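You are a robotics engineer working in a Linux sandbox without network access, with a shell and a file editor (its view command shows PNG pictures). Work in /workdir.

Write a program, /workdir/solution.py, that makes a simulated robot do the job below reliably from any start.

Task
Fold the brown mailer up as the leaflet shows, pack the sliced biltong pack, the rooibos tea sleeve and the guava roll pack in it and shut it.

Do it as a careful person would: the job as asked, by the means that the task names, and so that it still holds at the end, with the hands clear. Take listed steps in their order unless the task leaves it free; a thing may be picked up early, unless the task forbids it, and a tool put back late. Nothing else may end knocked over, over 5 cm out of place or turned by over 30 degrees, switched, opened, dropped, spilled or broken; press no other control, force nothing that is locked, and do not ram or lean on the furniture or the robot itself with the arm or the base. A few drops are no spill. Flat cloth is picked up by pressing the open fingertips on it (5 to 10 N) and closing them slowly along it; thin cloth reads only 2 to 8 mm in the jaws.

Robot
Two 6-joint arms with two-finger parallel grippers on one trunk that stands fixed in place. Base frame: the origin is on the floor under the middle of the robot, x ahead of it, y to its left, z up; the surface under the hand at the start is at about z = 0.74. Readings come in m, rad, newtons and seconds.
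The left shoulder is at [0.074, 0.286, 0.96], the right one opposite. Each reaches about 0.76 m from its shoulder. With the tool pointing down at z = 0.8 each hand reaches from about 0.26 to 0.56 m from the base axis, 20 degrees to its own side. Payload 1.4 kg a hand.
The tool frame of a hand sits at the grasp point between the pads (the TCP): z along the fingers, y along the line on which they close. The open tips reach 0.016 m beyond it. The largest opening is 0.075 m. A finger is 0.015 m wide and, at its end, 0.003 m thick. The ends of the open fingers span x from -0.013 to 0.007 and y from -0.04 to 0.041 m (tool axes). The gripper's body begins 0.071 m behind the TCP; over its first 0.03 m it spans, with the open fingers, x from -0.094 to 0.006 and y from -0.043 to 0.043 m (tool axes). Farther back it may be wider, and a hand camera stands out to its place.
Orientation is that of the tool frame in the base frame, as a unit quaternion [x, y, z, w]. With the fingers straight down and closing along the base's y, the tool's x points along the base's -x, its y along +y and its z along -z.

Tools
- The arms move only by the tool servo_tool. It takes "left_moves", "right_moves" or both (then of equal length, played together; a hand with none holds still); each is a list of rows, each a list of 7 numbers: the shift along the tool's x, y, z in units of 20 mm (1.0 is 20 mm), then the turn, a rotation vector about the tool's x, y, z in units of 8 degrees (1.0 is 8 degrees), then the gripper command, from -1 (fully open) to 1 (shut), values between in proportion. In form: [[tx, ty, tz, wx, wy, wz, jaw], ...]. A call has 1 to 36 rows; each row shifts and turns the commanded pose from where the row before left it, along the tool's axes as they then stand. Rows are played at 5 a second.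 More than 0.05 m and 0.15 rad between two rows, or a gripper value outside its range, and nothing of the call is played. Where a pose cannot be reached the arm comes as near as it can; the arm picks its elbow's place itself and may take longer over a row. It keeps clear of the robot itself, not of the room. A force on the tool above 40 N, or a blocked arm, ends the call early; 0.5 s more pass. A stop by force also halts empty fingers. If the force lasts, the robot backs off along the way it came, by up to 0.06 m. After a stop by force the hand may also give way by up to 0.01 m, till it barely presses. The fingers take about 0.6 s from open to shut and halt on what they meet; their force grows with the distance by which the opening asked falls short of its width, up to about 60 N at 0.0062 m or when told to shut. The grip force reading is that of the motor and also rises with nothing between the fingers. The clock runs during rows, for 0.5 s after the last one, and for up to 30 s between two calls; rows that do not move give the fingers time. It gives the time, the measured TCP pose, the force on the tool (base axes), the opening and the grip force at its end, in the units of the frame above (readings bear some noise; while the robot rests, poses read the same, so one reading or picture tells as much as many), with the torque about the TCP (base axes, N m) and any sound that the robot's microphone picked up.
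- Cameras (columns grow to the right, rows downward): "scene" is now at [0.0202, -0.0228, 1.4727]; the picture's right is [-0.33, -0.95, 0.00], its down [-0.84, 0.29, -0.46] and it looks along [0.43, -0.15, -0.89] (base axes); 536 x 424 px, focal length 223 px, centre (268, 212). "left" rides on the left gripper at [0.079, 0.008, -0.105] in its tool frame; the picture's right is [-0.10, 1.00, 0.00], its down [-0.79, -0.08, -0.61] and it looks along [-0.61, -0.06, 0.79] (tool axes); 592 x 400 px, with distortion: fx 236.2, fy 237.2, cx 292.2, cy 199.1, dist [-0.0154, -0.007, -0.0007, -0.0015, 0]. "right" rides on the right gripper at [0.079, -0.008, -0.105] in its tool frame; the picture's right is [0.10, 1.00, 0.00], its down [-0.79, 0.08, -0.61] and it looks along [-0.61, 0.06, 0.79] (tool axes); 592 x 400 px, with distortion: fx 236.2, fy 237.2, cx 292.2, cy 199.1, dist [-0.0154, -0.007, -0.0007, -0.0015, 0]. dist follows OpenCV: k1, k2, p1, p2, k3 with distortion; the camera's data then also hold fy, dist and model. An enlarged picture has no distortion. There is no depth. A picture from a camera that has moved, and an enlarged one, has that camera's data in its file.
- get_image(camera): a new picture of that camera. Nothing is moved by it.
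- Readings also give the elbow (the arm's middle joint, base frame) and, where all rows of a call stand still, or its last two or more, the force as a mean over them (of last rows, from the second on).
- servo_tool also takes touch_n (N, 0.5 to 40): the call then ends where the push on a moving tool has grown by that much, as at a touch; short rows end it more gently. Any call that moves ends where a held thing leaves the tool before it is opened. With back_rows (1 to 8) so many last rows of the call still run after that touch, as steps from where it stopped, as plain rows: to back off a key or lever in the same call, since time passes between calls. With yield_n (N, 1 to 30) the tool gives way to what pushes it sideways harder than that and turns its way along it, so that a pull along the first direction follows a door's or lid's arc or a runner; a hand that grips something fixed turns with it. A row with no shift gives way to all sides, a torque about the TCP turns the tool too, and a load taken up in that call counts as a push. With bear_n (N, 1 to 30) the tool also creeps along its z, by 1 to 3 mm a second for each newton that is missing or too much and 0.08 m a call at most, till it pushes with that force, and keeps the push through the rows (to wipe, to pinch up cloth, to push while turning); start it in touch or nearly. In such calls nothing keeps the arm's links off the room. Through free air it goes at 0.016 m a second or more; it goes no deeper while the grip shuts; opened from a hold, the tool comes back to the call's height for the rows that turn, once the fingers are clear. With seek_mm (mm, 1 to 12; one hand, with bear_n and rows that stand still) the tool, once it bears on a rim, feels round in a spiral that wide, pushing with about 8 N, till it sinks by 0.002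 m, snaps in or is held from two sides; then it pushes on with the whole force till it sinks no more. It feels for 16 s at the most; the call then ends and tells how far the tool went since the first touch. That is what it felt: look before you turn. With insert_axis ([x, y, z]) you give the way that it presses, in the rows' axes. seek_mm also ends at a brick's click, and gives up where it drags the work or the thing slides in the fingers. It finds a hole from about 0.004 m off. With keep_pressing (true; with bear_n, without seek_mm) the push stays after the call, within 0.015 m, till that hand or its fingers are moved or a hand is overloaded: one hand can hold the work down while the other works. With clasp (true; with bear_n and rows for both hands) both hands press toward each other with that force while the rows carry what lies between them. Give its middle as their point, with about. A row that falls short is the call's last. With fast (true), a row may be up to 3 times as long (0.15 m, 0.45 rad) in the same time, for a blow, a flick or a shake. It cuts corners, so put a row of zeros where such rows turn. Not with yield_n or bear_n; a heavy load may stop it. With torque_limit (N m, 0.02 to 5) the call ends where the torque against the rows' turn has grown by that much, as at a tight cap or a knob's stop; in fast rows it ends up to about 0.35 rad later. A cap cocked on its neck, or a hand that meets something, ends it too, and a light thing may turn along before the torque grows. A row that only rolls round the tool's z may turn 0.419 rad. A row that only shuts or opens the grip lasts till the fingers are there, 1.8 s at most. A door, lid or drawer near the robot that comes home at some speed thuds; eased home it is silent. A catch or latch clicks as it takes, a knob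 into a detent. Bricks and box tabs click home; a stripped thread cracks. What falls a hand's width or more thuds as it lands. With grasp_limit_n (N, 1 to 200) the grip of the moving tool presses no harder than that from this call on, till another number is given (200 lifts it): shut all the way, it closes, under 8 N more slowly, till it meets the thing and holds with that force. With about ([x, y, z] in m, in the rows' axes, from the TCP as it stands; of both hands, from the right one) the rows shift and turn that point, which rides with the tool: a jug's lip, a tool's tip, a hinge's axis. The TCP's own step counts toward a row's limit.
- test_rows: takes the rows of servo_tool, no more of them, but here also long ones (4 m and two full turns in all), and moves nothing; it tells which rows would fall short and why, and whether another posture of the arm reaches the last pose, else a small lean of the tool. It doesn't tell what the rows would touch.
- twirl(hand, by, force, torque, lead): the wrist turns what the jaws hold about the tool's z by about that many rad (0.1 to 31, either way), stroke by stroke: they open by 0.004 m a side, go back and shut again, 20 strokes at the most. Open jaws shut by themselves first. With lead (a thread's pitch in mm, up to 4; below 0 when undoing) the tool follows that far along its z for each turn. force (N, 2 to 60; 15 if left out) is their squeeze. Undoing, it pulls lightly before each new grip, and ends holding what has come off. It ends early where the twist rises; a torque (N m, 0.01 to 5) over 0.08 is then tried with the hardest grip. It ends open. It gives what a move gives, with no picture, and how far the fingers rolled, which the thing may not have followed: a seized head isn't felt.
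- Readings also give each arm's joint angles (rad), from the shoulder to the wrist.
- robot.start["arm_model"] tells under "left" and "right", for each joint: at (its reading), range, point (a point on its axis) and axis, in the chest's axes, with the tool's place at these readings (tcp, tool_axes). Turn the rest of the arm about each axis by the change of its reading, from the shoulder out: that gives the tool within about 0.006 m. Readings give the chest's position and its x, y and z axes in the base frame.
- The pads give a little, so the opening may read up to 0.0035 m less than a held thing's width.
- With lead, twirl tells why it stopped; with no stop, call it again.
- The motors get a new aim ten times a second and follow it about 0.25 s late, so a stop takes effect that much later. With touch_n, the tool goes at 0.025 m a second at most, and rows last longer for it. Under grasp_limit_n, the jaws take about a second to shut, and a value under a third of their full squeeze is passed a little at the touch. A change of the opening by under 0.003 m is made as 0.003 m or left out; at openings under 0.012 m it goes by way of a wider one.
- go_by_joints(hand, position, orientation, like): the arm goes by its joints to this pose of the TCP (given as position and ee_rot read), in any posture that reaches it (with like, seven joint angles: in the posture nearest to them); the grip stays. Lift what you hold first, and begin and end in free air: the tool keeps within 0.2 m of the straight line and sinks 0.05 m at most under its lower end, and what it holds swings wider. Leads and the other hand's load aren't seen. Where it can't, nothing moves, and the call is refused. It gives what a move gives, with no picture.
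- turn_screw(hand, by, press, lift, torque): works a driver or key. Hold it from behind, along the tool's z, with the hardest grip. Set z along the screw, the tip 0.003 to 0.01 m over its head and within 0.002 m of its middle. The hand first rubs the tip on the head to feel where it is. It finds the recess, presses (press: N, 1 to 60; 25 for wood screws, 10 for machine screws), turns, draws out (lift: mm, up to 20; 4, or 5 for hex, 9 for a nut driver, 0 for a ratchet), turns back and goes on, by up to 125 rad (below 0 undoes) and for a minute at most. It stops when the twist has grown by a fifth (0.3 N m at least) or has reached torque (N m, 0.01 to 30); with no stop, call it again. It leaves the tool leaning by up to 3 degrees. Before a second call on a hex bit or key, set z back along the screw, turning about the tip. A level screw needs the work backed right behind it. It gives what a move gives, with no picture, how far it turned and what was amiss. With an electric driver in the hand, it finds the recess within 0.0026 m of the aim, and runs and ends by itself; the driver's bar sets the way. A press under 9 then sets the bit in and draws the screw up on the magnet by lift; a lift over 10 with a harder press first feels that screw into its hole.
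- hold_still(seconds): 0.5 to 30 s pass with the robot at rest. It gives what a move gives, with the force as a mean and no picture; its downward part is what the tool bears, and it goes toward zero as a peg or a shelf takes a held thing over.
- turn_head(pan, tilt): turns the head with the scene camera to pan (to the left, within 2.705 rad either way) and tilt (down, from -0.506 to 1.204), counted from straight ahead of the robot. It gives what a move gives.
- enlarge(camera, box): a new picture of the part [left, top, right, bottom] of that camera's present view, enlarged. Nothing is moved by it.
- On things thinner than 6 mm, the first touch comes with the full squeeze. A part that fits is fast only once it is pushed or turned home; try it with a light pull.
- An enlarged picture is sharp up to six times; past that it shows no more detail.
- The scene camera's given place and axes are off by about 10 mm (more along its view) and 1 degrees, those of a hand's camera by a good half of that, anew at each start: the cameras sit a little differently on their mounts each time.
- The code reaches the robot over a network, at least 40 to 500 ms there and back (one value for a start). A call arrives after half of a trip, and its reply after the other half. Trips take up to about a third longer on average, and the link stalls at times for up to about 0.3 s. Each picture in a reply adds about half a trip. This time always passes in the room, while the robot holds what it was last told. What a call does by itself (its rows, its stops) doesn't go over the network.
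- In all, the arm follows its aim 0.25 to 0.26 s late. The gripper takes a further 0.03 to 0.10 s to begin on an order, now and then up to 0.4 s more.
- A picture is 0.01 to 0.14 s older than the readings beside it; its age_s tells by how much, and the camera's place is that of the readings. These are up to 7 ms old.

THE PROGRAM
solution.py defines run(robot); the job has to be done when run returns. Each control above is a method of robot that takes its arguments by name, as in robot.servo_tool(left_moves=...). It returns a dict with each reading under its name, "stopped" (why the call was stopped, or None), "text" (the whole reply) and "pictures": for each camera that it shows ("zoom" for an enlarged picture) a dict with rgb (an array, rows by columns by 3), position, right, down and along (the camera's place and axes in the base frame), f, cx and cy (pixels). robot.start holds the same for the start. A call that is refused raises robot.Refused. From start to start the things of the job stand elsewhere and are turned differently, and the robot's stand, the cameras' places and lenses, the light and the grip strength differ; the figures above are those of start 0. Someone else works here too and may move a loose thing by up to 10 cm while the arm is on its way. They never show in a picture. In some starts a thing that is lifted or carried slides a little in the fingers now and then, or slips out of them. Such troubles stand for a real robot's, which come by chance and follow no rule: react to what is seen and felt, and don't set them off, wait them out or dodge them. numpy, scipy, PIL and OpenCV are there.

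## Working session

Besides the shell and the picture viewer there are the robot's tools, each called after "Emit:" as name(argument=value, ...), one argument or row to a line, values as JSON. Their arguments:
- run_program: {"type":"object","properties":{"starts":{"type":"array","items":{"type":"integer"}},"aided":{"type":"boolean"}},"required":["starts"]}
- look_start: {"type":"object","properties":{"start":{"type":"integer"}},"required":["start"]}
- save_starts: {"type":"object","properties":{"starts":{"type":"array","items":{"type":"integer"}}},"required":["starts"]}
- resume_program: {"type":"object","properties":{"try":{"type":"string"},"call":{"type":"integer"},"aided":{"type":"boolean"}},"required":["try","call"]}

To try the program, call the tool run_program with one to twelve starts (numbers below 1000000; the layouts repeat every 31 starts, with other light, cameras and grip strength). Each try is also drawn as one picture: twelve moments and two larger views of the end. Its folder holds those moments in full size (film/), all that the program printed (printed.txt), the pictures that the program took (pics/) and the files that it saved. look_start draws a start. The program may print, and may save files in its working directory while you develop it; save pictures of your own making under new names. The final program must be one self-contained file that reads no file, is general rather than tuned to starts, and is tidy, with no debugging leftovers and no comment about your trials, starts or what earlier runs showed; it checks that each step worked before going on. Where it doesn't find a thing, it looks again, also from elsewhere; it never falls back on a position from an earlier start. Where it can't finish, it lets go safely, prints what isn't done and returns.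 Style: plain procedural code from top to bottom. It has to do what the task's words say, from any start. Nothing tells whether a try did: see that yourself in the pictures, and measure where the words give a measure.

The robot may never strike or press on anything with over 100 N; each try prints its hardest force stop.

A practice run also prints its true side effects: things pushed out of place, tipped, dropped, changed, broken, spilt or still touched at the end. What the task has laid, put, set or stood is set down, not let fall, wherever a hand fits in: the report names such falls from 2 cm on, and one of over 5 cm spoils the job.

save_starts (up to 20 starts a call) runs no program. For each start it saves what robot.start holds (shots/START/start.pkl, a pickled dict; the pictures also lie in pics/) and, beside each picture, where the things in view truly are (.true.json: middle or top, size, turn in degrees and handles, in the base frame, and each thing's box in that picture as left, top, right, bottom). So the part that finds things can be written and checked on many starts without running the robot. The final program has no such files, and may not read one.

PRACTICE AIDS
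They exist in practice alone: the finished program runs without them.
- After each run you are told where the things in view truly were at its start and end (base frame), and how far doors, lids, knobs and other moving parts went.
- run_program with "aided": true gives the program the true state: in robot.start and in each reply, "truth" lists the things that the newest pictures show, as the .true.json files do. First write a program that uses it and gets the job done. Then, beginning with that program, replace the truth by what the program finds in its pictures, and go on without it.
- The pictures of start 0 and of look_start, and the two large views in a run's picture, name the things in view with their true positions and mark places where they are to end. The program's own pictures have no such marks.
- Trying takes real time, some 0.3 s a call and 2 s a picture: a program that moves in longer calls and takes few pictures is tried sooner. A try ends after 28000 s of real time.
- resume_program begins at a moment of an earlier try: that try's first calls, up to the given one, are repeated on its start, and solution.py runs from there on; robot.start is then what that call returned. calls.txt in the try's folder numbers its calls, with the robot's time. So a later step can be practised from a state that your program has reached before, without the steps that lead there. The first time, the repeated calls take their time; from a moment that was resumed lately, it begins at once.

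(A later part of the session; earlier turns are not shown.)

Emit:
run_program(
  starts=[4,27,25,7,16,12],
  aided=true,
)

```text
start 4: the program ran to its end; ended at 248 s after 112 calls; force stops 1, the hardest at 40 N; side effects: none; picture: runs/065_start4/film.png
truly, at the start (base frame, m): brown mailer middle [0.382, -0.036, 0.741], turned 142.0 degrees; sliced biltong pack middle [0.544, 0.344, 0.748], turned 31.0 degrees; brown mailer inside top [0.38, -0.039, 0.743], turned 142.0 degrees; rooibos tea sleeve middle [0.449, -0.388, 0.749], turned 174.0 degrees; guava roll pack middle [0.405, -0.491, 0.748], turned 40.0 degrees; brown mailer left lid wing middle [0.357, -0.263, 0.741], turned to 0.0 degrees (shut 90.0, open 0.0); brown mailer lid middle [0.263, -0.189, 0.741], turned to -0.0 degrees (shut 90.0, open 0.0); brown mailer tuck flap middle [0.206, -0.262, 0.741], turned to -0.0 degrees (shut 90.0, open 0.0); brown mailer left back ear middle [0.423, -0.191, 0.741], turned to 0.0 degrees (shut 90.0, open 0.0); brown mailer back wall middle [0.322, -0.113, 0.741], turned to -0.0 degrees (shut 90.0, open 0.0); brown mailer right lid wing middle [0.168, -0.116, 0.741], turned to 0.0 degrees (shut 90.0, open 0.0); brown mailer right front ear middle [0.341, 0.119, 0.741], turned to -0.0 degrees (shut 90.0, open 0.0); brown mailer left outer wall middle [0.493, -0.122, 0.741], turned to 0.0 degrees (shut 90.0, open 0.0); brown mailer right back ear middle [0.222, -0.034, 0.741], turned to 0.0 degrees (shut 90.0, open 0.0); brown mailer left wall top middle [0.524, -0.147, 0.741], turned to 0.0 degrees (shut 90.0, open 0.0); brown mailer right inner wall middle [0.209, 0.099, 0.741], turned to 0.0 degrees (shut 90.0, open 0.0)
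truly, at the end (base frame, m): brown mailer middle [0.411, 0.012, 0.741], turned -94.0 degrees; sliced biltong pack middle [0.539, 0.349, 0.748], turned 25.0 degrees; brown mailer inside top [0.415, 0.012, 0.743], turned -94.0 degrees; rooibos tea sleeve middle [0.449, -0.388, 0.749], turned 174.0 degrees; guava roll pack middle [0.405, -0.491, 0.748], turned 40.0 degrees; brown mailer left inner wall middle [0.426, 0.231, 0.742], turned to 0.0 degrees (shut 90.0, open 0.0); brown mailer right inner wall middle [0.395, -0.206, 0.742], turned to -0.0 degrees (shut 90.0, open 0.0); brown mailer left wall top middle [0.424, 0.192, 0.742], turned to -0.0 degrees (shut 90.0, open 0.0); brown mailer right wall top middle [0.398, -0.167, 0.742], turned to 0.6 degrees (shut 90.0, open 0.0); brown mailer left front ear middle [0.323, 0.147, 0.742], turned to 0.2 degrees (shut 90.0, open 0.0); brown mailer left outer wall middle [0.421, 0.152, 0.742], turned to 0.0 degrees (shut 90.0, open 0.0); brown mailer right outer wall middle [0.401, -0.127, 0.741], turned to -0.0 degrees (shut 90.0, open 0.0); brown mailer right front ear middle [0.305, -0.108, 0.742], turned to 0.3 degrees (shut 90.0, open 0.0); brown mailer left back ear middle [0.516, 0.133, 0.742], turned to 0.3 degrees (shut 90.0, open 0.0); brown mailer right back ear middle [0.498, -0.122, 0.742], turned to 0.2 degrees (shut 90.0, open 0.0); brown mailer front wall middle [0.313, 0.019, 0.742], turned to 0.3 degrees (shut 90.0, open 0.0)
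truly, parts that move: brown mailer left lid wing turns from 90 (shut) to 0 (open) degrees: 0 at the start, 0 to 0.3 on the way, 0.3 at the end; brown mailer lid turns from 90 (shut) to 0 (open) degrees: -0 at the start, -0 to -0 on the way, -0 at the end; brown mailer tuck flap turns from 90 (shut) to 0 (open) degrees: -0 at the start, -0 to 0.6 on the way, 0.5 at the end; brown mailer left back ear turns from 90 (shut) to 0 (open) degrees: 0 at the start, 0 to 0.3 on the way, 0.3 at the end; brown mailer back wall turns from 90 (shut) to 0 (open) degrees: -0 at the start, -0 to -0 on the way, 0 at the end; brown mailer right lid wing turns from 90 (shut) to 0 (open) degrees: 0 at the start, 0 to 0.8 on the way, 0.8 at the end; brown mailer right front ear turns from 90 (shut) to 0 (open) degrees: -0 at the start, -0 to 0.3 on the way, 0.3 at the end; brown mailer left outer wall turns from 90 (shut) to 0 (open) degrees: 0 at the start, 0 to 0.1 on the way, 0 at the end

start 27: the program ran to its end; ended at 230 s after 112 calls; force stops 0; side effects: none; picture: runs/065_start27/film.png
truly, at the start (base frame, m): brown mailer middle [0.556, 0.016, 0.741], turned 86.0 degrees; sliced biltong pack middle [0.523, 0.322, 0.748], turned 41.0 degrees; brown mailer inside top [0.552, 0.016, 0.743], turned 86.0 degrees; rooibos tea sleeve middle [0.414, -0.418, 0.749], turned 138.0 degrees; guava roll pack middle [0.322, -0.225, 0.748], turned 112.0 degrees; brown mailer right lid wing middle [0.37, 0.148, 0.741], turned to 0.0 degrees (shut 90.0, open 0.0); brown mailer tuck flap middle [0.269, 0.034, 0.741], turned to -0.0 degrees (shut 90.0, open 0.0); brown mailer lid middle [0.362, 0.028, 0.741], turned to -0.0 degrees (shut 90.0, open 0.0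); brown mailer right back ear middle [0.468, 0.149, 0.741], turned to 0.0 degrees (shut 90.0, open 0.0); brown mailer back wall middle [0.458, 0.022, 0.741], turned to -0.0 degrees (shut 90.0, open 0.0); brown mailer left lid wing middle [0.354, -0.091, 0.741], turned to 0.0 degrees (shut 90.0, open 0.0); brown mailer left back ear middle [0.451, -0.105, 0.741], turned to 0.0 degrees (shut 90.0, open 0.0); brown mailer right outer wall middle [0.565, 0.156, 0.741], turned to 0.0 degrees (shut 90.0, open 0.0); brown mailer right wall top middle [0.568, 0.195, 0.741], turned to 0.0 degrees (shut 90.0, open 0.0); brown mailer right inner wall middle [0.57, 0.235, 0.741], turned to 0.0 degrees (shut 90.0, open 0.0); brown mailer left wall top middle [0.545, -0.164, 0.741], turned to 0.0 degrees (shut 90.0, open 0.0)
truly, at the end (base frame, m): brown mailer middle [0.409, 0.006, 0.741], turned -85.0 degrees; sliced biltong pack middle [0.584, 0.349, 0.748], turned 60.0 degrees; brown mailer inside top [0.413, 0.006, 0.743], turned -85.0 degrees; rooibos tea sleeve middle [0.414, -0.418, 0.749], turned 138.0 degrees; guava roll pack middle [0.297, -0.233, 0.748], turned 136.0 degrees; brown mailer left inner wall middle [0.389, 0.224, 0.742], turned to 0.0 degrees (shut 90.0, open 0.0); brown mailer left wall top middle [0.392, 0.185, 0.742], turned to 0.1 degrees (shut 90.0, open 0.0); brown mailer right inner wall middle [0.429, -0.212, 0.742], turned to 0.1 degrees (shut 90.0, open 0.0); brown mailer left outer wall middle [0.396, 0.146, 0.742], turned to 0.0 degrees (shut 90.0, open 0.0); brown mailer right wall top middle [0.426, -0.173, 0.742], turned to 0.6 degrees (shut 90.0, open 0.0); brown mailer left front ear middle [0.301, 0.124, 0.742], turned to 0.3 degrees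 (shut 90.0, open 0.0); brown mailer right front ear middle [0.325, -0.13, 0.742], turned to 0.3 degrees (shut 90.0, open 0.0); brown mailer right outer wall middle [0.422, -0.133, 0.742], turned to 0.0 degrees (shut 90.0, open 0.0); brown mailer left back ear middle [0.493, 0.142, 0.742], turned to 0.6 degrees (shut 90.0, open 0.0); brown mailer right back ear middle [0.517, -0.112, 0.742], turned to 0.4 degrees (shut 90.0, open 0.0); brown mailer front wall middle [0.312, -0.003, 0.742], turned to 0.2 degrees (shut 90.0, open 0.0)
truly, parts that move: brown mailer right lid wing turns from 90 (shut) to 0 (open) degrees: 0 at the start, 0 to 0.3 on the way, 0.3 at the end; brown mailer tuck flap turns from 90 (shut) to 0 (open) degrees: -0 at the start, -0 to -0 on the way, 0 at the end; brown mailer lid turns from 90 (shut) to 0 (open) degrees: -0 at the start, -0 to -0 on the way, 0 at the end; brown mailer right back ear turns from 90 (shut) to 0 (open) degrees: 0 at the start, 0 to 0.4 on the way, 0.4 at the end; brown mailer back wall turns from 90 (shut) to 0 (open) degrees: -0 at the start, -0 to -0 on the way, 0 at the end; brown mailer left lid wing turns from 90 (shut) to 0 (open) degrees: 0 at the start, 0 to 0.5 on the way, 0.5 at the end; brown mailer left back ear turns from 90 (shut) to 0 (open) degrees: 0 at the start, 0 to 0.6 on the way, 0.6 at the end; brown mailer right outer wall turns from 90 (shut) to 0 (open) degrees: 0 at the start, 0 to 0 on the way, 0 at the end

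start 25: the program ran to its end; ended at 72 s after 44 calls; force stops 0; side effects: none; picture: runs/065_start25/film.png
truly, at the start (base frame, m): brown mailer middle [0.367, -0.148, 0.741], turned -88.0 degrees; sliced biltong pack middle [0.485, 0.152, 0.748], turned 163.0 degrees; brown mailer inside top [0.371, -0.148, 0.743], turned -88.0 degrees; rooibos tea sleeve middle [0.481, -0.424, 0.749], turned 35.0 degrees; guava roll pack middle [0.306, -0.581, 0.748], turned -137.0 degrees; brown mailer left front ear middle [0.267, -0.023, 0.741], turned to -0.0 degrees (shut 90.0, open 0.0); brown mailer left outer wall middle [0.363, -0.008, 0.741], turned to 0.0 degrees (shut 90.0, open 0.0); brown mailer left wall top middle [0.362, 0.032, 0.741], turned to 0.0 degrees (shut 90.0, open 0.0); brown mailer right inner wall middle [0.374, -0.367, 0.741], turned to 0.0 degrees (shut 90.0, open 0.0); brown mailer left inner wall middle [0.36, 0.071, 0.741], turned to 0.0 degrees (shut 90.0, open 0.0); brown mailer right wall top middle [0.373, -0.328, 0.741], turned to 0.0 degrees (shut 90.0, open 0.0); brown mailer front wall middle [0.27, -0.151, 0.741], turned to 0.0 degrees (shut 90.0, open 0.0); brown mailer right front ear middle [0.275, -0.278, 0.741], turned to -0.0 degrees (shut 90.0, open 0.0); brown mailer right outer wall middle [0.372, -0.288, 0.741], turned to -0.0 degrees (shut 90.0, open 0.0); brown mailer left back ear middle [0.46, -0.017, 0.741], turned to 0.0 degrees (shut 90.0, open 0.0); brown mailer back wall middle [0.465, -0.145, 0.741], turned to -0.0 degrees (shut 90.0, open 0.0)
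truly, at the end (base frame, m): brown mailer middle [0.404, 0.017, 0.742], turned -90.0 degrees; sliced biltong pack middle [0.528, 0.211, 0.748], turned 128.0 degrees; brown mailer inside top [0.408, 0.017, 0.743], turned -90.0 degrees; rooibos tea sleeve middle [0.481, -0.424, 0.749], turned 35.0 degrees; guava roll pack middle [0.306, -0.581, 0.748], turned -137.0 degrees; brown mailer left inner wall middle [0.406, 0.236, 0.742], turned to 0.0 degrees (shut 90.0, open 0.0); brown mailer right inner wall middle [0.402, -0.202, 0.742], turned to 0.0 degrees (shut 90.0, open 0.0); brown mailer left wall top middle [0.406, 0.197, 0.742], turned to 0.1 degrees (shut 90.0, open 0.0); brown mailer right wall top middle [0.403, -0.163, 0.742], turned to 0.0 degrees (shut 90.0, open 0.0); brown mailer left front ear middle [0.309, 0.146, 0.742], turned to 0.1 degrees (shut 90.0, open 0.0); brown mailer left outer wall middle [0.405, 0.157, 0.742], turned to 0.0 degrees (shut 90.0, open 0.0); brown mailer right outer wall middle [0.403, -0.123, 0.742], turned to 0.0 degrees (shut 90.0, open 0.0); brown mailer right front ear middle [0.306, -0.11, 0.742], turned to 0.0 degrees (shut 90.0, open 0.0); brown mailer left back ear middle [0.502, 0.144, 0.742], turned to 0.3 degrees (shut 90.0, open 0.0); brown mailer right back ear middle [0.5, -0.111, 0.742], turned to 0.1 degrees (shut 90.0, open 0.0); brown mailer front wall middle [0.306, 0.018, 0.742], turned to 0.1 degrees (shut 90.0, open 0.0)
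truly, parts that move: brown mailer left front ear turns from 90 (shut) to 0 (open) degrees: -0 at the start, -0 to 0.1 on the way, 0.1 at the end; brown mailer left outer wall turns from 90 (shut) to 0 (open) degrees: 0 at the start, 0 to 0 on the way, 0 at the end; brown mailer left wall top turns from 90 (shut) to 0 (open) degrees: 0 at the start, 0 to 0.2 on the way, 0.1 at the end; brown mailer right inner wall turns from 90 (shut) to 0 (open) degrees: 0 at the start, 0 to 0 on the way, 0 at the end; brown mailer left inner wall turns from 90 (shut) to 0 (open) degrees: 0 at the start, 0 to 0.1 on the way, 0 at the end; brown mailer right wall top turns from 90 (shut) to 0 (open) degrees: 0 at the start, 0 to 0 on the way, 0 at the end; brown mailer front wall turns from 90 (shut) to 0 (open) degrees: 0 at the start, 0 to 0.2 on the way, 0.1 at the end; brown mailer right front ear turns from 90 (shut) to 0 (open) degrees: -0 at the start, -0 to -0 on the way, 0 at the end

start 7: the program ran to its end; ended at 69 s after 48 calls; force stops 0; side effects: none; picture: runs/065_start7/film.png
truly, at the start (base frame, m): brown mailer middle [0.253, -0.046, 0.741], turned -85.0 degrees; sliced biltong pack middle [0.499, 0.287, 0.748], turned 8.0 degrees; brown mailer inside top [0.257, -0.046, 0.743], turned -85.0 degrees; rooibos tea sleeve middle [0.469, -0.277, 0.749], turned 167.0 degrees; guava roll pack middle [0.306, -0.37, 0.748], turned -74.0 degrees; brown mailer right inner wall middle [0.272, -0.264, 0.741], turned to 0.0 degrees (shut 90.0, open 0.0); brown mailer left outer wall middle [0.241, 0.094, 0.741], turned to 0.0 degrees (shut 90.0, open 0.0); brown mailer right wall top middle [0.268, -0.225, 0.741], turned to 0.0 degrees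 (shut 90.0, open 0.0); brown mailer left back ear middle [0.338, 0.09, 0.741], turned to 0.0 degrees (shut 90.0, open 0.0); brown mailer back wall middle [0.351, -0.037, 0.741], turned to -0.0 degrees (shut 90.0, open 0.0); brown mailer left wall top middle [0.237, 0.133, 0.741], turned to 0.0 degrees (shut 90.0, open 0.0); brown mailer right outer wall middle [0.265, -0.185, 0.741], turned to -0.0 degrees (shut 90.0, open 0.0); brown mailer right back ear middle [0.36, -0.165, 0.741], turned to 0.0 degrees (shut 90.0, open 0.0); brown mailer left front ear middle [0.145, 0.073, 0.741], turned to -0.0 degrees (shut 90.0, open 0.0); brown mailer left inner wall middle [0.234, 0.172, 0.741], turned to 0.0 degrees (shut 90.0, open 0.0); brown mailer front wall middle [0.155, -0.054, 0.741], turned to 0.0 degrees (shut 90.0, open 0.0)
truly, at the end (base frame, m): brown mailer middle [0.393, 0.011, 0.742], turned -91.0 degrees; sliced biltong pack middle [0.52, 0.295, 0.748], turned 9.0 degrees; brown mailer inside top [0.397, 0.011, 0.743], turned -91.0 degrees; rooibos tea sleeve middle [0.496, -0.281, 0.749], turned 159.0 degrees; guava roll pack middle [0.306, -0.37, 0.748], turned -74.0 degrees; brown mailer left inner wall middle [0.397, 0.23, 0.742], turned to 0.1 degrees (shut 90.0, open 0.0); brown mailer right inner wall middle [0.388, -0.208, 0.742], turned to 0.1 degrees (shut 90.0, open 0.0); brown mailer left wall top middle [0.396, 0.191, 0.742], turned to 0.2 degrees (shut 90.0, open 0.0); brown mailer right wall top middle [0.389, -0.169, 0.742], turned to 0.2 degrees (shut 90.0, open 0.0); brown mailer left outer wall middle [0.396, 0.151, 0.742], turned to 0.0 degrees (shut 90.0, open 0.0); brown mailer left front ear middle [0.299, 0.141, 0.742], turned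 to 0.1 degrees (shut 90.0, open 0.0); brown mailer right outer wall middle [0.389, -0.129, 0.741], turned to -0.0 degrees (shut 90.0, open 0.0); brown mailer right front ear middle [0.293, -0.114, 0.742], turned to 0.0 degrees (shut 90.0, open 0.0); brown mailer left back ear middle [0.492, 0.137, 0.742], turned to 0.1 degrees (shut 90.0, open 0.0); brown mailer right back ear middle [0.486, -0.119, 0.742], turned to 0.2 degrees (shut 90.0, open 0.0); brown mailer front wall middle [0.295, 0.013, 0.742], turned to 0.1 degrees (shut 90.0, open 0.0)
truly, parts that move: brown mailer right inner wall turns from 90 (shut) to 0 (open) degrees: 0 at the start, 0 to 0.1 on the way, 0.1 at the end; brown mailer left outer wall turns from 90 (shut) to 0 (open) degrees: 0 at the start, 0 to 0 on the way, 0 at the end; brown mailer right wall top turns from 90 (shut) to 0 (open) degrees: 0 at the start, 0 to 0.2 on the way, 0.2 at the end; brown mailer left back ear turns from 90 (shut) to 0 (open) degrees: 0 at the start, 0 to 0.1 on the way, 0.1 at the end; brown mailer back wall turns from 90 (shut) to 0 (open) degrees: -0 at the start, -0 to -0 on the way, 0 at the end; brown mailer left wall top turns from 90 (shut) to 0 (open) degrees: 0 at the start, 0 to 0.2 on the way, 0.2 at the end; brown mailer right outer wall turns from 90 (shut) to 0 (open) degrees: -0 at the start, -0 to -0 on the way, -0 at the end; brown mailer right back ear turns from 90 (shut) to 0 (open) degrees: 0 at the start, 0 to 0.2 on the way, 0.2 at the end

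start 16: the program ran to its end; ended at 212 s after 112 calls; force stops 0; side effects: none; picture: runs/065_start16/film.png
truly, at the start (base frame, m): brown mailer middle [0.444, 0.093, 0.741], turned 41.0 degrees; sliced biltong pack middle [0.295, 0.449, 0.748], turned 49.0 degrees; brown mailer inside top [0.442, 0.096, 0.743], turned 41.0 degrees; rooibos tea sleeve middle [0.365, -0.279, 0.749], turned 158.0 degrees; guava roll pack middle [0.215, -0.27, 0.748], turned -47.0 degrees; brown mailer back wall middle [0.38, 0.168, 0.741], turned to -0.0 degrees (shut 90.0, open 0.0); brown mailer left inner wall middle [0.278, -0.05, 0.741], turned to 0.0 degrees (shut 90.0, open 0.0); brown mailer lid middle [0.317, 0.241, 0.741], turned to -0.0 degrees (shut 90.0, open 0.0); brown mailer left wall top middle [0.308, -0.024, 0.741], turned to 0.0 degrees (shut 90.0, open 0.0); brown mailer left front ear middle [0.41, -0.063, 0.741], turned to -0.0 degrees (shut 90.0, open 0.0); brown mailer left back ear middle [0.284, 0.083, 0.741], turned to 0.0 degrees (shut 90.0, open 0.0); brown mailer left outer wall middle [0.338, 0.002, 0.741], turned to 0.0 degrees (shut 90.0, open 0.0); brown mailer left lid wing middle [0.227, 0.163, 0.741], turned to 0.0 degrees (shut 90.0, open 0.0); brown mailer right back ear middle [0.478, 0.25, 0.741], turned to 0.0 degrees (shut 90.0, open 0.0); brown mailer right lid wing middle [0.408, 0.318, 0.741], turned to 0.0 degrees (shut 90.0, open 0.0); brown mailer tuck flap middle [0.257, 0.311, 0.741], turned to -0.0 degrees (shut 90.0, open 0.0)
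truly, at the end (base frame, m): brown mailer middle [0.408, 0.014, 0.741], turned -86.0 degrees; sliced biltong pack middle [0.295, 0.449, 0.748], turned 49.0 degrees; brown mailer inside top [0.412, 0.014, 0.743], turned -86.0 degrees; rooibos tea sleeve middle [0.365, -0.279, 0.749], turned 158.0 degrees; guava roll pack middle [0.215, -0.27, 0.748], turned -47.0 degrees; brown mailer left inner wall middle [0.394, 0.233, 0.742], turned to 0.0 degrees (shut 90.0, open 0.0); brown mailer left wall top middle [0.396, 0.194, 0.742], turned to 0.1 degrees (shut 90.0, open 0.0); brown mailer right inner wall middle [0.422, -0.204, 0.742], turned to 0.1 degrees (shut 90.0, open 0.0); brown mailer left outer wall middle [0.399, 0.154, 0.742], turned to 0.0 degrees (shut 90.0, open 0.0); brown mailer right wall top middle [0.419, -0.165, 0.742], turned to 0.9 degrees (shut 90.0, open 0.0); brown mailer left front ear middle [0.303, 0.135, 0.742], turned to 0.4 degrees (shut 90.0, open 0.0); brown mailer right front ear middle [0.319, -0.119, 0.742], turned to 0.5 degrees (shut 90.0, open 0.0); brown mailer right outer wall middle [0.417, -0.126, 0.741], turned to -0.0 degrees (shut 90.0, open 0.0); brown mailer left back ear middle [0.496, 0.148, 0.742], turned to 0.3 degrees (shut 90.0, open 0.0); brown mailer right back ear middle [0.512, -0.107, 0.742], turned to 0.5 degrees (shut 90.0, open 0.0); brown mailer front wall middle [0.31, 0.008, 0.742], turned to 0.1 degrees (shut 90.0, open 0.0)
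truly, parts that move: brown mailer back wall turns from 90 (shut) to 0 (open) degrees: -0 at the start, -0 to -0 on the way, 0 at the end; brown mailer left inner wall turns from 90 (shut) to 0 (open) degrees: 0 at the start, 0 to 0 on the way, 0 at the end; brown mailer lid turns from 90 (shut) to 0 (open) degrees: -0 at the start, -0 to -0 on the way, -0 at the end; brown mailer left wall top turns from 90 (shut) to 0 (open) degrees: 0 at the start, 0 to 0.1 on the way, 0.1 at the end; brown mailer left front ear turns from 90 (shut) to 0 (open) degrees: -0 at the start, -0 to 0.4 on the way, 0.4 at the end; brown mailer left back ear turns from 90 (shut) to 0 (open) degrees: 0 at the start, 0 to 0.3 on the way, 0.3 at the end; brown mailer left outer wall turns from 90 (shut) to 0 (open) degrees: 0 at the start, 0 to 0.1 on the way, 0 at the end; brown mailer left lid wing turns from 90 (shut) to 0 (open) degrees: 0 at the start, 0 to 0.3 on the way, 0.3 at the end

start 12: the program ran to its end; ended at 221 s after 112 calls; force stops 0; side effects: none; picture: runs/065_start12/film.png
truly, at the start (base frame, m): brown mailer middle [0.461, -0.057, 0.741], turned 61.0 degrees; sliced biltong pack middle [0.308, 0.228, 0.748], turned 31.0 degrees; brown mailer inside top [0.458, -0.055, 0.743], turned 61.0 degrees; rooibos tea sleeve middle [0.495, -0.388, 0.749], turned 152.0 degrees; guava roll pack middle [0.286, -0.487, 0.748], turned 118.0 degrees; brown mailer lid middle [0.292, 0.037, 0.741], turned to -0.0 degrees (shut 90.0, open 0.0); brown mailer left lid wing middle [0.233, -0.067, 0.741], turned to 0.0 degrees (shut 90.0, open 0.0); brown mailer tuck flap middle [0.211, 0.083, 0.741], turned to -0.0 degrees (shut 90.0, open 0.0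); brown mailer back wall middle [0.376, -0.01, 0.741], turned to -0.0 degrees (shut 90.0, open 0.0); brown mailer left back ear middle [0.315, -0.122, 0.741], turned to 0.0 degrees (shut 90.0, open 0.0); brown mailer right lid wing middle [0.35, 0.142, 0.741], turned to 0.0 degrees (shut 90.0, open 0.0); brown mailer left inner wall middle [0.355, -0.249, 0.741], turned to 0.0 degrees (shut 90.0, open 0.0); brown mailer left wall top middle [0.374, -0.214, 0.741], turned to 0.0 degrees (shut 90.0, open 0.0); brown mailer right back ear middle [0.439, 0.101, 0.741], turned to 0.0 degrees (shut 90.0, open 0.0); brown mailer left outer wall middle [0.393, -0.18, 0.741], turned to 0.0 degrees (shut 90.0, open 0.0); brown mailer left front ear middle [0.484, -0.216, 0.741], turned to -0.0 degrees (shut 90.0, open 0.0)
truly, at the end (base frame, m): brown mailer middle [0.41, 0.02, 0.741], turned -87.0 degrees; sliced biltong pack middle [0.459, 0.398, 0.748], turned 67.0 degrees; brown mailer inside top [0.414, 0.021, 0.743], turned -87.0 degrees; rooibos tea sleeve middle [0.495, -0.388, 0.749], turned 152.0 degrees; guava roll pack middle [0.286, -0.487, 0.748], turned 118.0 degrees; brown mailer left inner wall middle [0.397, 0.239, 0.742], turned to -0.0 degrees (shut 90.0, open 0.0); brown mailer left wall top middle [0.399, 0.2, 0.742], turned to 0.0 degrees (shut 90.0, open 0.0); brown mailer right inner wall middle [0.422, -0.198, 0.742], turned to 0.1 degrees (shut 90.0, open 0.0); brown mailer left outer wall middle [0.401, 0.16, 0.742], turned to 0.0 degrees (shut 90.0, open 0.0); brown mailer left front ear middle [0.306, 0.142, 0.742], turned to 0.3 degrees (shut 90.0, open 0.0); brown mailer right wall top middle [0.42, -0.159, 0.742], turned to 1.0 degrees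 (shut 90.0, open 0.0); brown mailer right front ear middle [0.32, -0.113, 0.742], turned to 0.2 degrees (shut 90.0, open 0.0); brown mailer right outer wall middle [0.418, -0.119, 0.741], turned to -0.0 degrees (shut 90.0, open 0.0); brown mailer left back ear middle [0.499, 0.154, 0.742], turned to 0.3 degrees (shut 90.0, open 0.0); brown mailer right back ear middle [0.513, -0.101, 0.742], turned to 0.4 degrees (shut 90.0, open 0.0); brown mailer front wall middle [0.312, 0.015, 0.742], turned to 0.2 degrees (shut 90.0, open 0.0)
truly, parts that move: brown mailer lid turns from 90 (shut) to 0 (open) degrees: -0 at the start, -0 to 0.1 on the way, -0 at the end; brown mailer left lid wing turns from 90 (shut) to 0 (open) degrees: 0 at the start, 0 to 0.4 on the way, 0.4 at the end; brown mailer tuck flap turns from 90 (shut) to 0 (open) degrees: -0 at the start, -0 to 0.1 on the way, 0.1 at the end; brown mailer back wall turns from 90 (shut) to 0 (open) degrees: -0 at the start, -0 to -0 on the way, 0 at the end; brown mailer left back ear turns from 90 (shut) to 0 (open) degrees: 0 at the start, 0 to 0.3 on the way, 0.3 at the end; brown mailer right lid wing turns from 90 (shut) to 0 (open) degrees: 0 at the start, 0 to 0.4 on the way, 0.4 at the end; brown mailer left inner wall turns from 90 (shut) to 0 (open) degrees: 0 at the start, 0 to 0 on the way, -0 at the end; brown mailer left wall top turns from 90 (shut) to 0 (open) degrees: 0 at the start, 0 to 0.1 on the way, 0 at the end
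solution.py:605: RuntimeWarning: overflow encountered in square
  nearness[k] = np.pad(np.exp(-cv2.distanceTransform(free, cv2.DIST_L2, 3) ** 2 / 72), 1)
```

```bash
cd /workdir; for d in $(ls -d runs/* | tail -6); do echo "#### $d"; grep -v "obs\[.*ok" $d/log.txt | cut -c1-200 | paste -sd' ' | sed 's/  */ /g; s/dragged //g'; done
```

```text
#### runs/065_start12
[4] start (461,-57,61.0) ERR [-10.3 -6.7 -0.2] ERR cal [-4.7 -6.3 0.2] == checkpoint 22 t=21 [36] (472,-10,41.0) wanted [ 3.7 63.9] -36 got [19.7 57.8] -20 [40] (477,-9,23.1) wanted [-15.1 6.1] -45 got [15.6 7.6] -18 [44] (449,-22,-2.9) wanted [-30.8 -1.5] -45 got [-10.3 -9.8] -26 [48] (435,-11,-27.3) wanted [-20.2 8.4] -45 got [2.3 6.6] -24 [52] (407,0,-56.8) wanted [-23.1 0.9] -45 got [-12.9 -2.7] -30 [56] (412,13,-74.2) wanted [ 3.8 -0.7] -33 got [10. 2.] -17 [60] (414,17,-80.0) wanted [-6.1 -2.6] -16 got [2.9 0. ] -6 [64] (413,18,-82.0) wanted [-8.1 -2.8] -10 got [-0.8 -0.4] -2 [68] (412,19,-83.0) wanted [-7.2 -2.4] -8 got [-0.9 0.3] -1 [72] (411,20,-84.9) wanted [-7.1 -2.6] -7 got [-0.9 -0.3] -2 [76] (411,20,-85.5) wanted [-6.2 -2.5] -5 got [ 0. -0.4] -1 [80] (411,20,-85.5) wanted [-5.9 -2.1] -4 got [0. 0.] 0 [84] (410,20,-86.1) wanted [-6.1 -2. ] -4 got [-1. -0.4] -1 [88] (410,20,-86.1) wanted [-5.6 -1.9] -4 got [0. 0.] 0 [92] (410,21,-86.7) wanted [-5.6 -1.9] -4 got [0. 0.6] -1 [96] (410,21,-86.7) wanted [-5.3 -1.8] -3 got [0. 0.] 0 [100] (410,21,-86.7) wanted [-5.3 -1.9] -3 got [0. 0.] 0 [104] (410,21,-86.7) wanted [-5.5 -1.8] -4 got [0. 0.] 0 [108] (410,21,-86.7) wanted [-5.5 -1.8] -4 got [0. 0.] 0 [112] (410,20,-86.7) wanted [-5.5 -1.7] -4 got [ 0. -1.] 0 the flat mailer could not be laid square ERR end [-4.3 -5.8 0.3] == checkpoint 112 t=221
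#### runs/065_start16
[4] start (444,93,41.0) ERR [-4.3 -7.1 -0.5] ERR cal [-3.3 -0.1 0.3] == checkpoint 22 t=19 [36] (452,28,32.0) wanted [ 6.5 -64.7] -12 got [ 13. -61.3] -9 [40] (449,-16,8.4) wanted [ -2. -42.2] -45 got [ 12.4 -38.3] -24 [44] (440,-18,-13.3) wanted [-14.1 -3.9] -45 got [ 6. -2.6] -22 [48] (431,-8,-28.6) wanted [-20.8 -1.1] -45 got [1. 6.2] -15 [52] (414,-1,-49.1) wanted [-22. -6.8] -45 got [-5.9 -2. ] -21 [56] (414,5,-71.1) wanted [-1.2 -9.7] -41 got [ 7.6 -7.2] -22 [60] (414,12,-80.0) wanted [-8.6 -2.6] -19 got [1.6 1. ] -9 [64] (412,13,-83.0) wanted [-9.8 -4.1] -10 got [-1.7 -1.1] -3 [68] (410,13,-85.0) wanted [-8.3 -2.9] -7 got [-1.9 -1.4] -2 [72] (409,14,-85.5) wanted [-6.4 -1.9] -5 got [-1. 0.6] -1 [76] (409,14,-85.5) wanted [-5.9 -1.8] -4 got [ 0. -0.] 0 [80] (409,14,-85.8) wanted [-5.9 -1.8] -4 got [ 0. -0.2] 0 [84] (409,14,-85.8) wanted [-5.9 -1.7] -4 got [0. 0.] 0 [88] (409,14,-85.9) wanted [-5.9 -1.7] -4 got [ 0. -0.1] 0 [92] (408,14,-85.9) wanted [-6. -1.6] -4 got [-1. 0.] 0 [96] (408,14,-86.1) wanted [-5.7 -1.5] -4 got [ 0. -0.2] 0 [100] (408,14,-86.1) wanted [-5.6 -1.4] -4 got [0. 0.] 0 [104] (408,14,-86.1) wanted [-5.7 -1.4] -4 got [0. 0.] 0 [108] (408,14,-86.1) wanted [-5.7 -1.3] -4 got [ 0. -0.] 0 [112] (408,14,-86.4) wanted [-5.6 -1.3] -4 got [ 0. -0.2] 0 the flat mailer could not be laid square ERR end [-2.4 -0.3 0.2] == checkpoint 112 t=212
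#### runs/065_start25
[4] start (367,-148,-88.3) ERR [ 0.9 -0.8 -0.1] ERR cal [-1.6 -1.6 -0.2] == checkpoint 22 t=26 [36] (383,-92,-90.5) wanted [13.5 63.6] -2 got [16. 54.5] -2 [40] (396,-37,-90.3) wanted [11.2 64. ] 1 got [13. 55.1] 0 [44] (404,17,-90.6) wanted [ 5.8 54.6] 1 got [ 8. 53.8] 0 ERR end [-0.8 -2.5 -0.1] == checkpoint 44 t=71
#### runs/065_start27
[4] start (556,16,86.0) ERR [-14.1 0.1 -0.1] ERR cal [-7.1 4.5 -0.3] == checkpoint 22 t=22 [36] (499,-1,69.0) wanted [-65. -2.5] -23 got [-54.4 -5.5] -17 [40] (487,-16,45.0) wanted [-30.2 1.1] -45 got [-2.9 -1.1] -24 [44] (479,-21,25.2) wanted [-28.4 0.7] -45 got [3.3 2.9] -20 [48] (444,-31,0.9) wanted [-31.4 -2.3] -45 got [-18.6 -6.2] -24 [52] (437,-25,-19.4) wanted [-12.9 4.4] -45 got [6.9 3.7] -20 [56] (420,-18,-46.6) wanted [-20.1 1. ] -45 got [-1.2 -3.3] -27 [60] (417,-4,-71.0) wanted [-3.5 -1.6] -43 got [ 5.8 -0.5] -24 [64] (413,7,-80.0) wanted [-10.2 -1.1] -19 got [-2.4 4.9] -9 [68] (412,7,-81.0) wanted [-7. -5.5] -10 got [-0.9 -0.7] -1 [72] (410,6,-83.0) wanted [-6.1 -4.3] -8 got [-1.8 -2.4] -2 [76] (410,6,-83.0) wanted [-5.3 -3. ] -7 got [0. 0.] 0 [80] (410,6,-83.0) wanted [-5.2 -2.8] -7 got [0. 0.] 0 [84] (410,6,-84.0) wanted [-5. -2.6] -6 got [ 0.1 -0.7] -1 [88] (410,6,-84.0) wanted [-4.9 -2.3] -6 got [0. 0.] 0 [92] (410,6,-84.0) wanted [-5. -2.2] -6 got [0. 0.] 0 [96] (409,6,-84.0) wanted [-5.1 -2.1] -6 got [-1. 0.] 0 [100] (409,6,-84.0) wanted [-5.1 -1.9] -6 got [0. 0.] 0 [104] (409,6,-84.0) wanted [-5.1 -1.8] -6 got [0. 0.] 0 [108] (409,6,-84.0) wanted [-5.1 -1.6] -6 got [0. 0.] 0 [112] (409,6,-84.4) wanted [-5.2 -1.5] -6 got [ 0. -0.3] 0 the flat mailer could not be laid square ERR end [-3.7 7. -0.6] == checkpoint 112 t=229
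#### runs/065_start4
[4] start (382,-36,142.0) ERR [-10.1 11.7 0.2] ERR cal [-6.3 6.8 0.1] == checkpoint 22 t=25 [36] (423,18,149.0) wanted [43.8 48. ] 12 got [45. 51.2] 7 [40] (450,65,175.0) wanted [29.6 30.1] 45 got [44.1 41.4] 26 [44] (448,64,-166.0) wanted [-13.5 -10.8] 45 got [11.2 0. ] 19 [48] (423,60,-135.3) wanted [-25.4 -11.2] 45 got [-6.6 6.4] 31 [52] (410,42,-109.0) wanted [-18.1 -17.3] 45 got [-3.3 -2.6] 26 [56] (413,16,-97.5) wanted [ -0.5 -19.5] 19 got [ 4.8 -18.2] 12 [60] (413,14,-96.1) wanted [-5.5 -2. ] 7 got [ 0.1 -1.1] 1 [64] (412,14,-95.8) wanted [-5.2 -1.1] 6 got [-1. 0.2] 0 ![66] stopped in row 6 (right hand): the force on the tool passed its limit at 40 N (the readings are from after the stop); the commanded pose is now the measured one [] [68] (412,14,-95.8) wanted [-4.9 -0.9] 5 got [0. 0.] 0 [72] (412,13,-95.3) wanted [-5.1 -0.8] 5 got [ 0. -0.7] 0 [76] (412,13,-95.1) wanted [-4.8 -0.5] 5 got [0. 0.2] 0 [80] (411,13,-94.7) wanted [-4.8 -0.6] 5 got [-1. 0.2] 0 [84] (411,13,-94.7) wanted [-4.8 -0.5] 5 got [0. 0.] 0 [88] (411,13,-94.5) wanted [-4.8 -0.4] 5 got [0. 0.2] 0 [92] (411,13,-94.5) wanted [-4.6 -0.4] 4 got [0. 0.] 0 [96] (411,13,-94.4) wanted [-4.8 -0.4] 4 got [0. 0.1] 0 [100] (411,13,-94.4) wanted [-4.8 -0.2] 4 got [0. 0.] 0 [104] (411,13,-94.4) wanted [-4.9 -0.1] 4 got [0. 0.] 0 [108] (411,12,-94.2) wanted [-4.9 -0.1] 4 got [ 0. -0.9] 0 [112] (411,12,-94.2) wanted [-4.9 -0. ] 4 got [-0. -0.] 0 the flat mailer could not be laid square ERR end [-6. 5.7 0.3] == checkpoint 112 t=247
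#### runs/065_start7
[4] start (253,-46,-85.0) ERR [ 4.2 11.3 0.4] ERR cal [0.6 1. 0.3] == checkpoint 22 t=21 [36] (309,-22,-89.0) wanted [60.7 23.3] -5 got [56.1 21.2] -4 [40] (367,1,-91.0) wanted [60.5 23.6] -1 got [58. 21.6] -2 [44] (390,10,-91.4) wanted [33.8 13.7] 1 got [23. 8.7] 0 [48] (393,11,-91.3) wanted [11.1 3.9] 1 got [3. 1.] 0 ERR end [-1.7 1.7 0.4] == checkpoint 48 t=68
```

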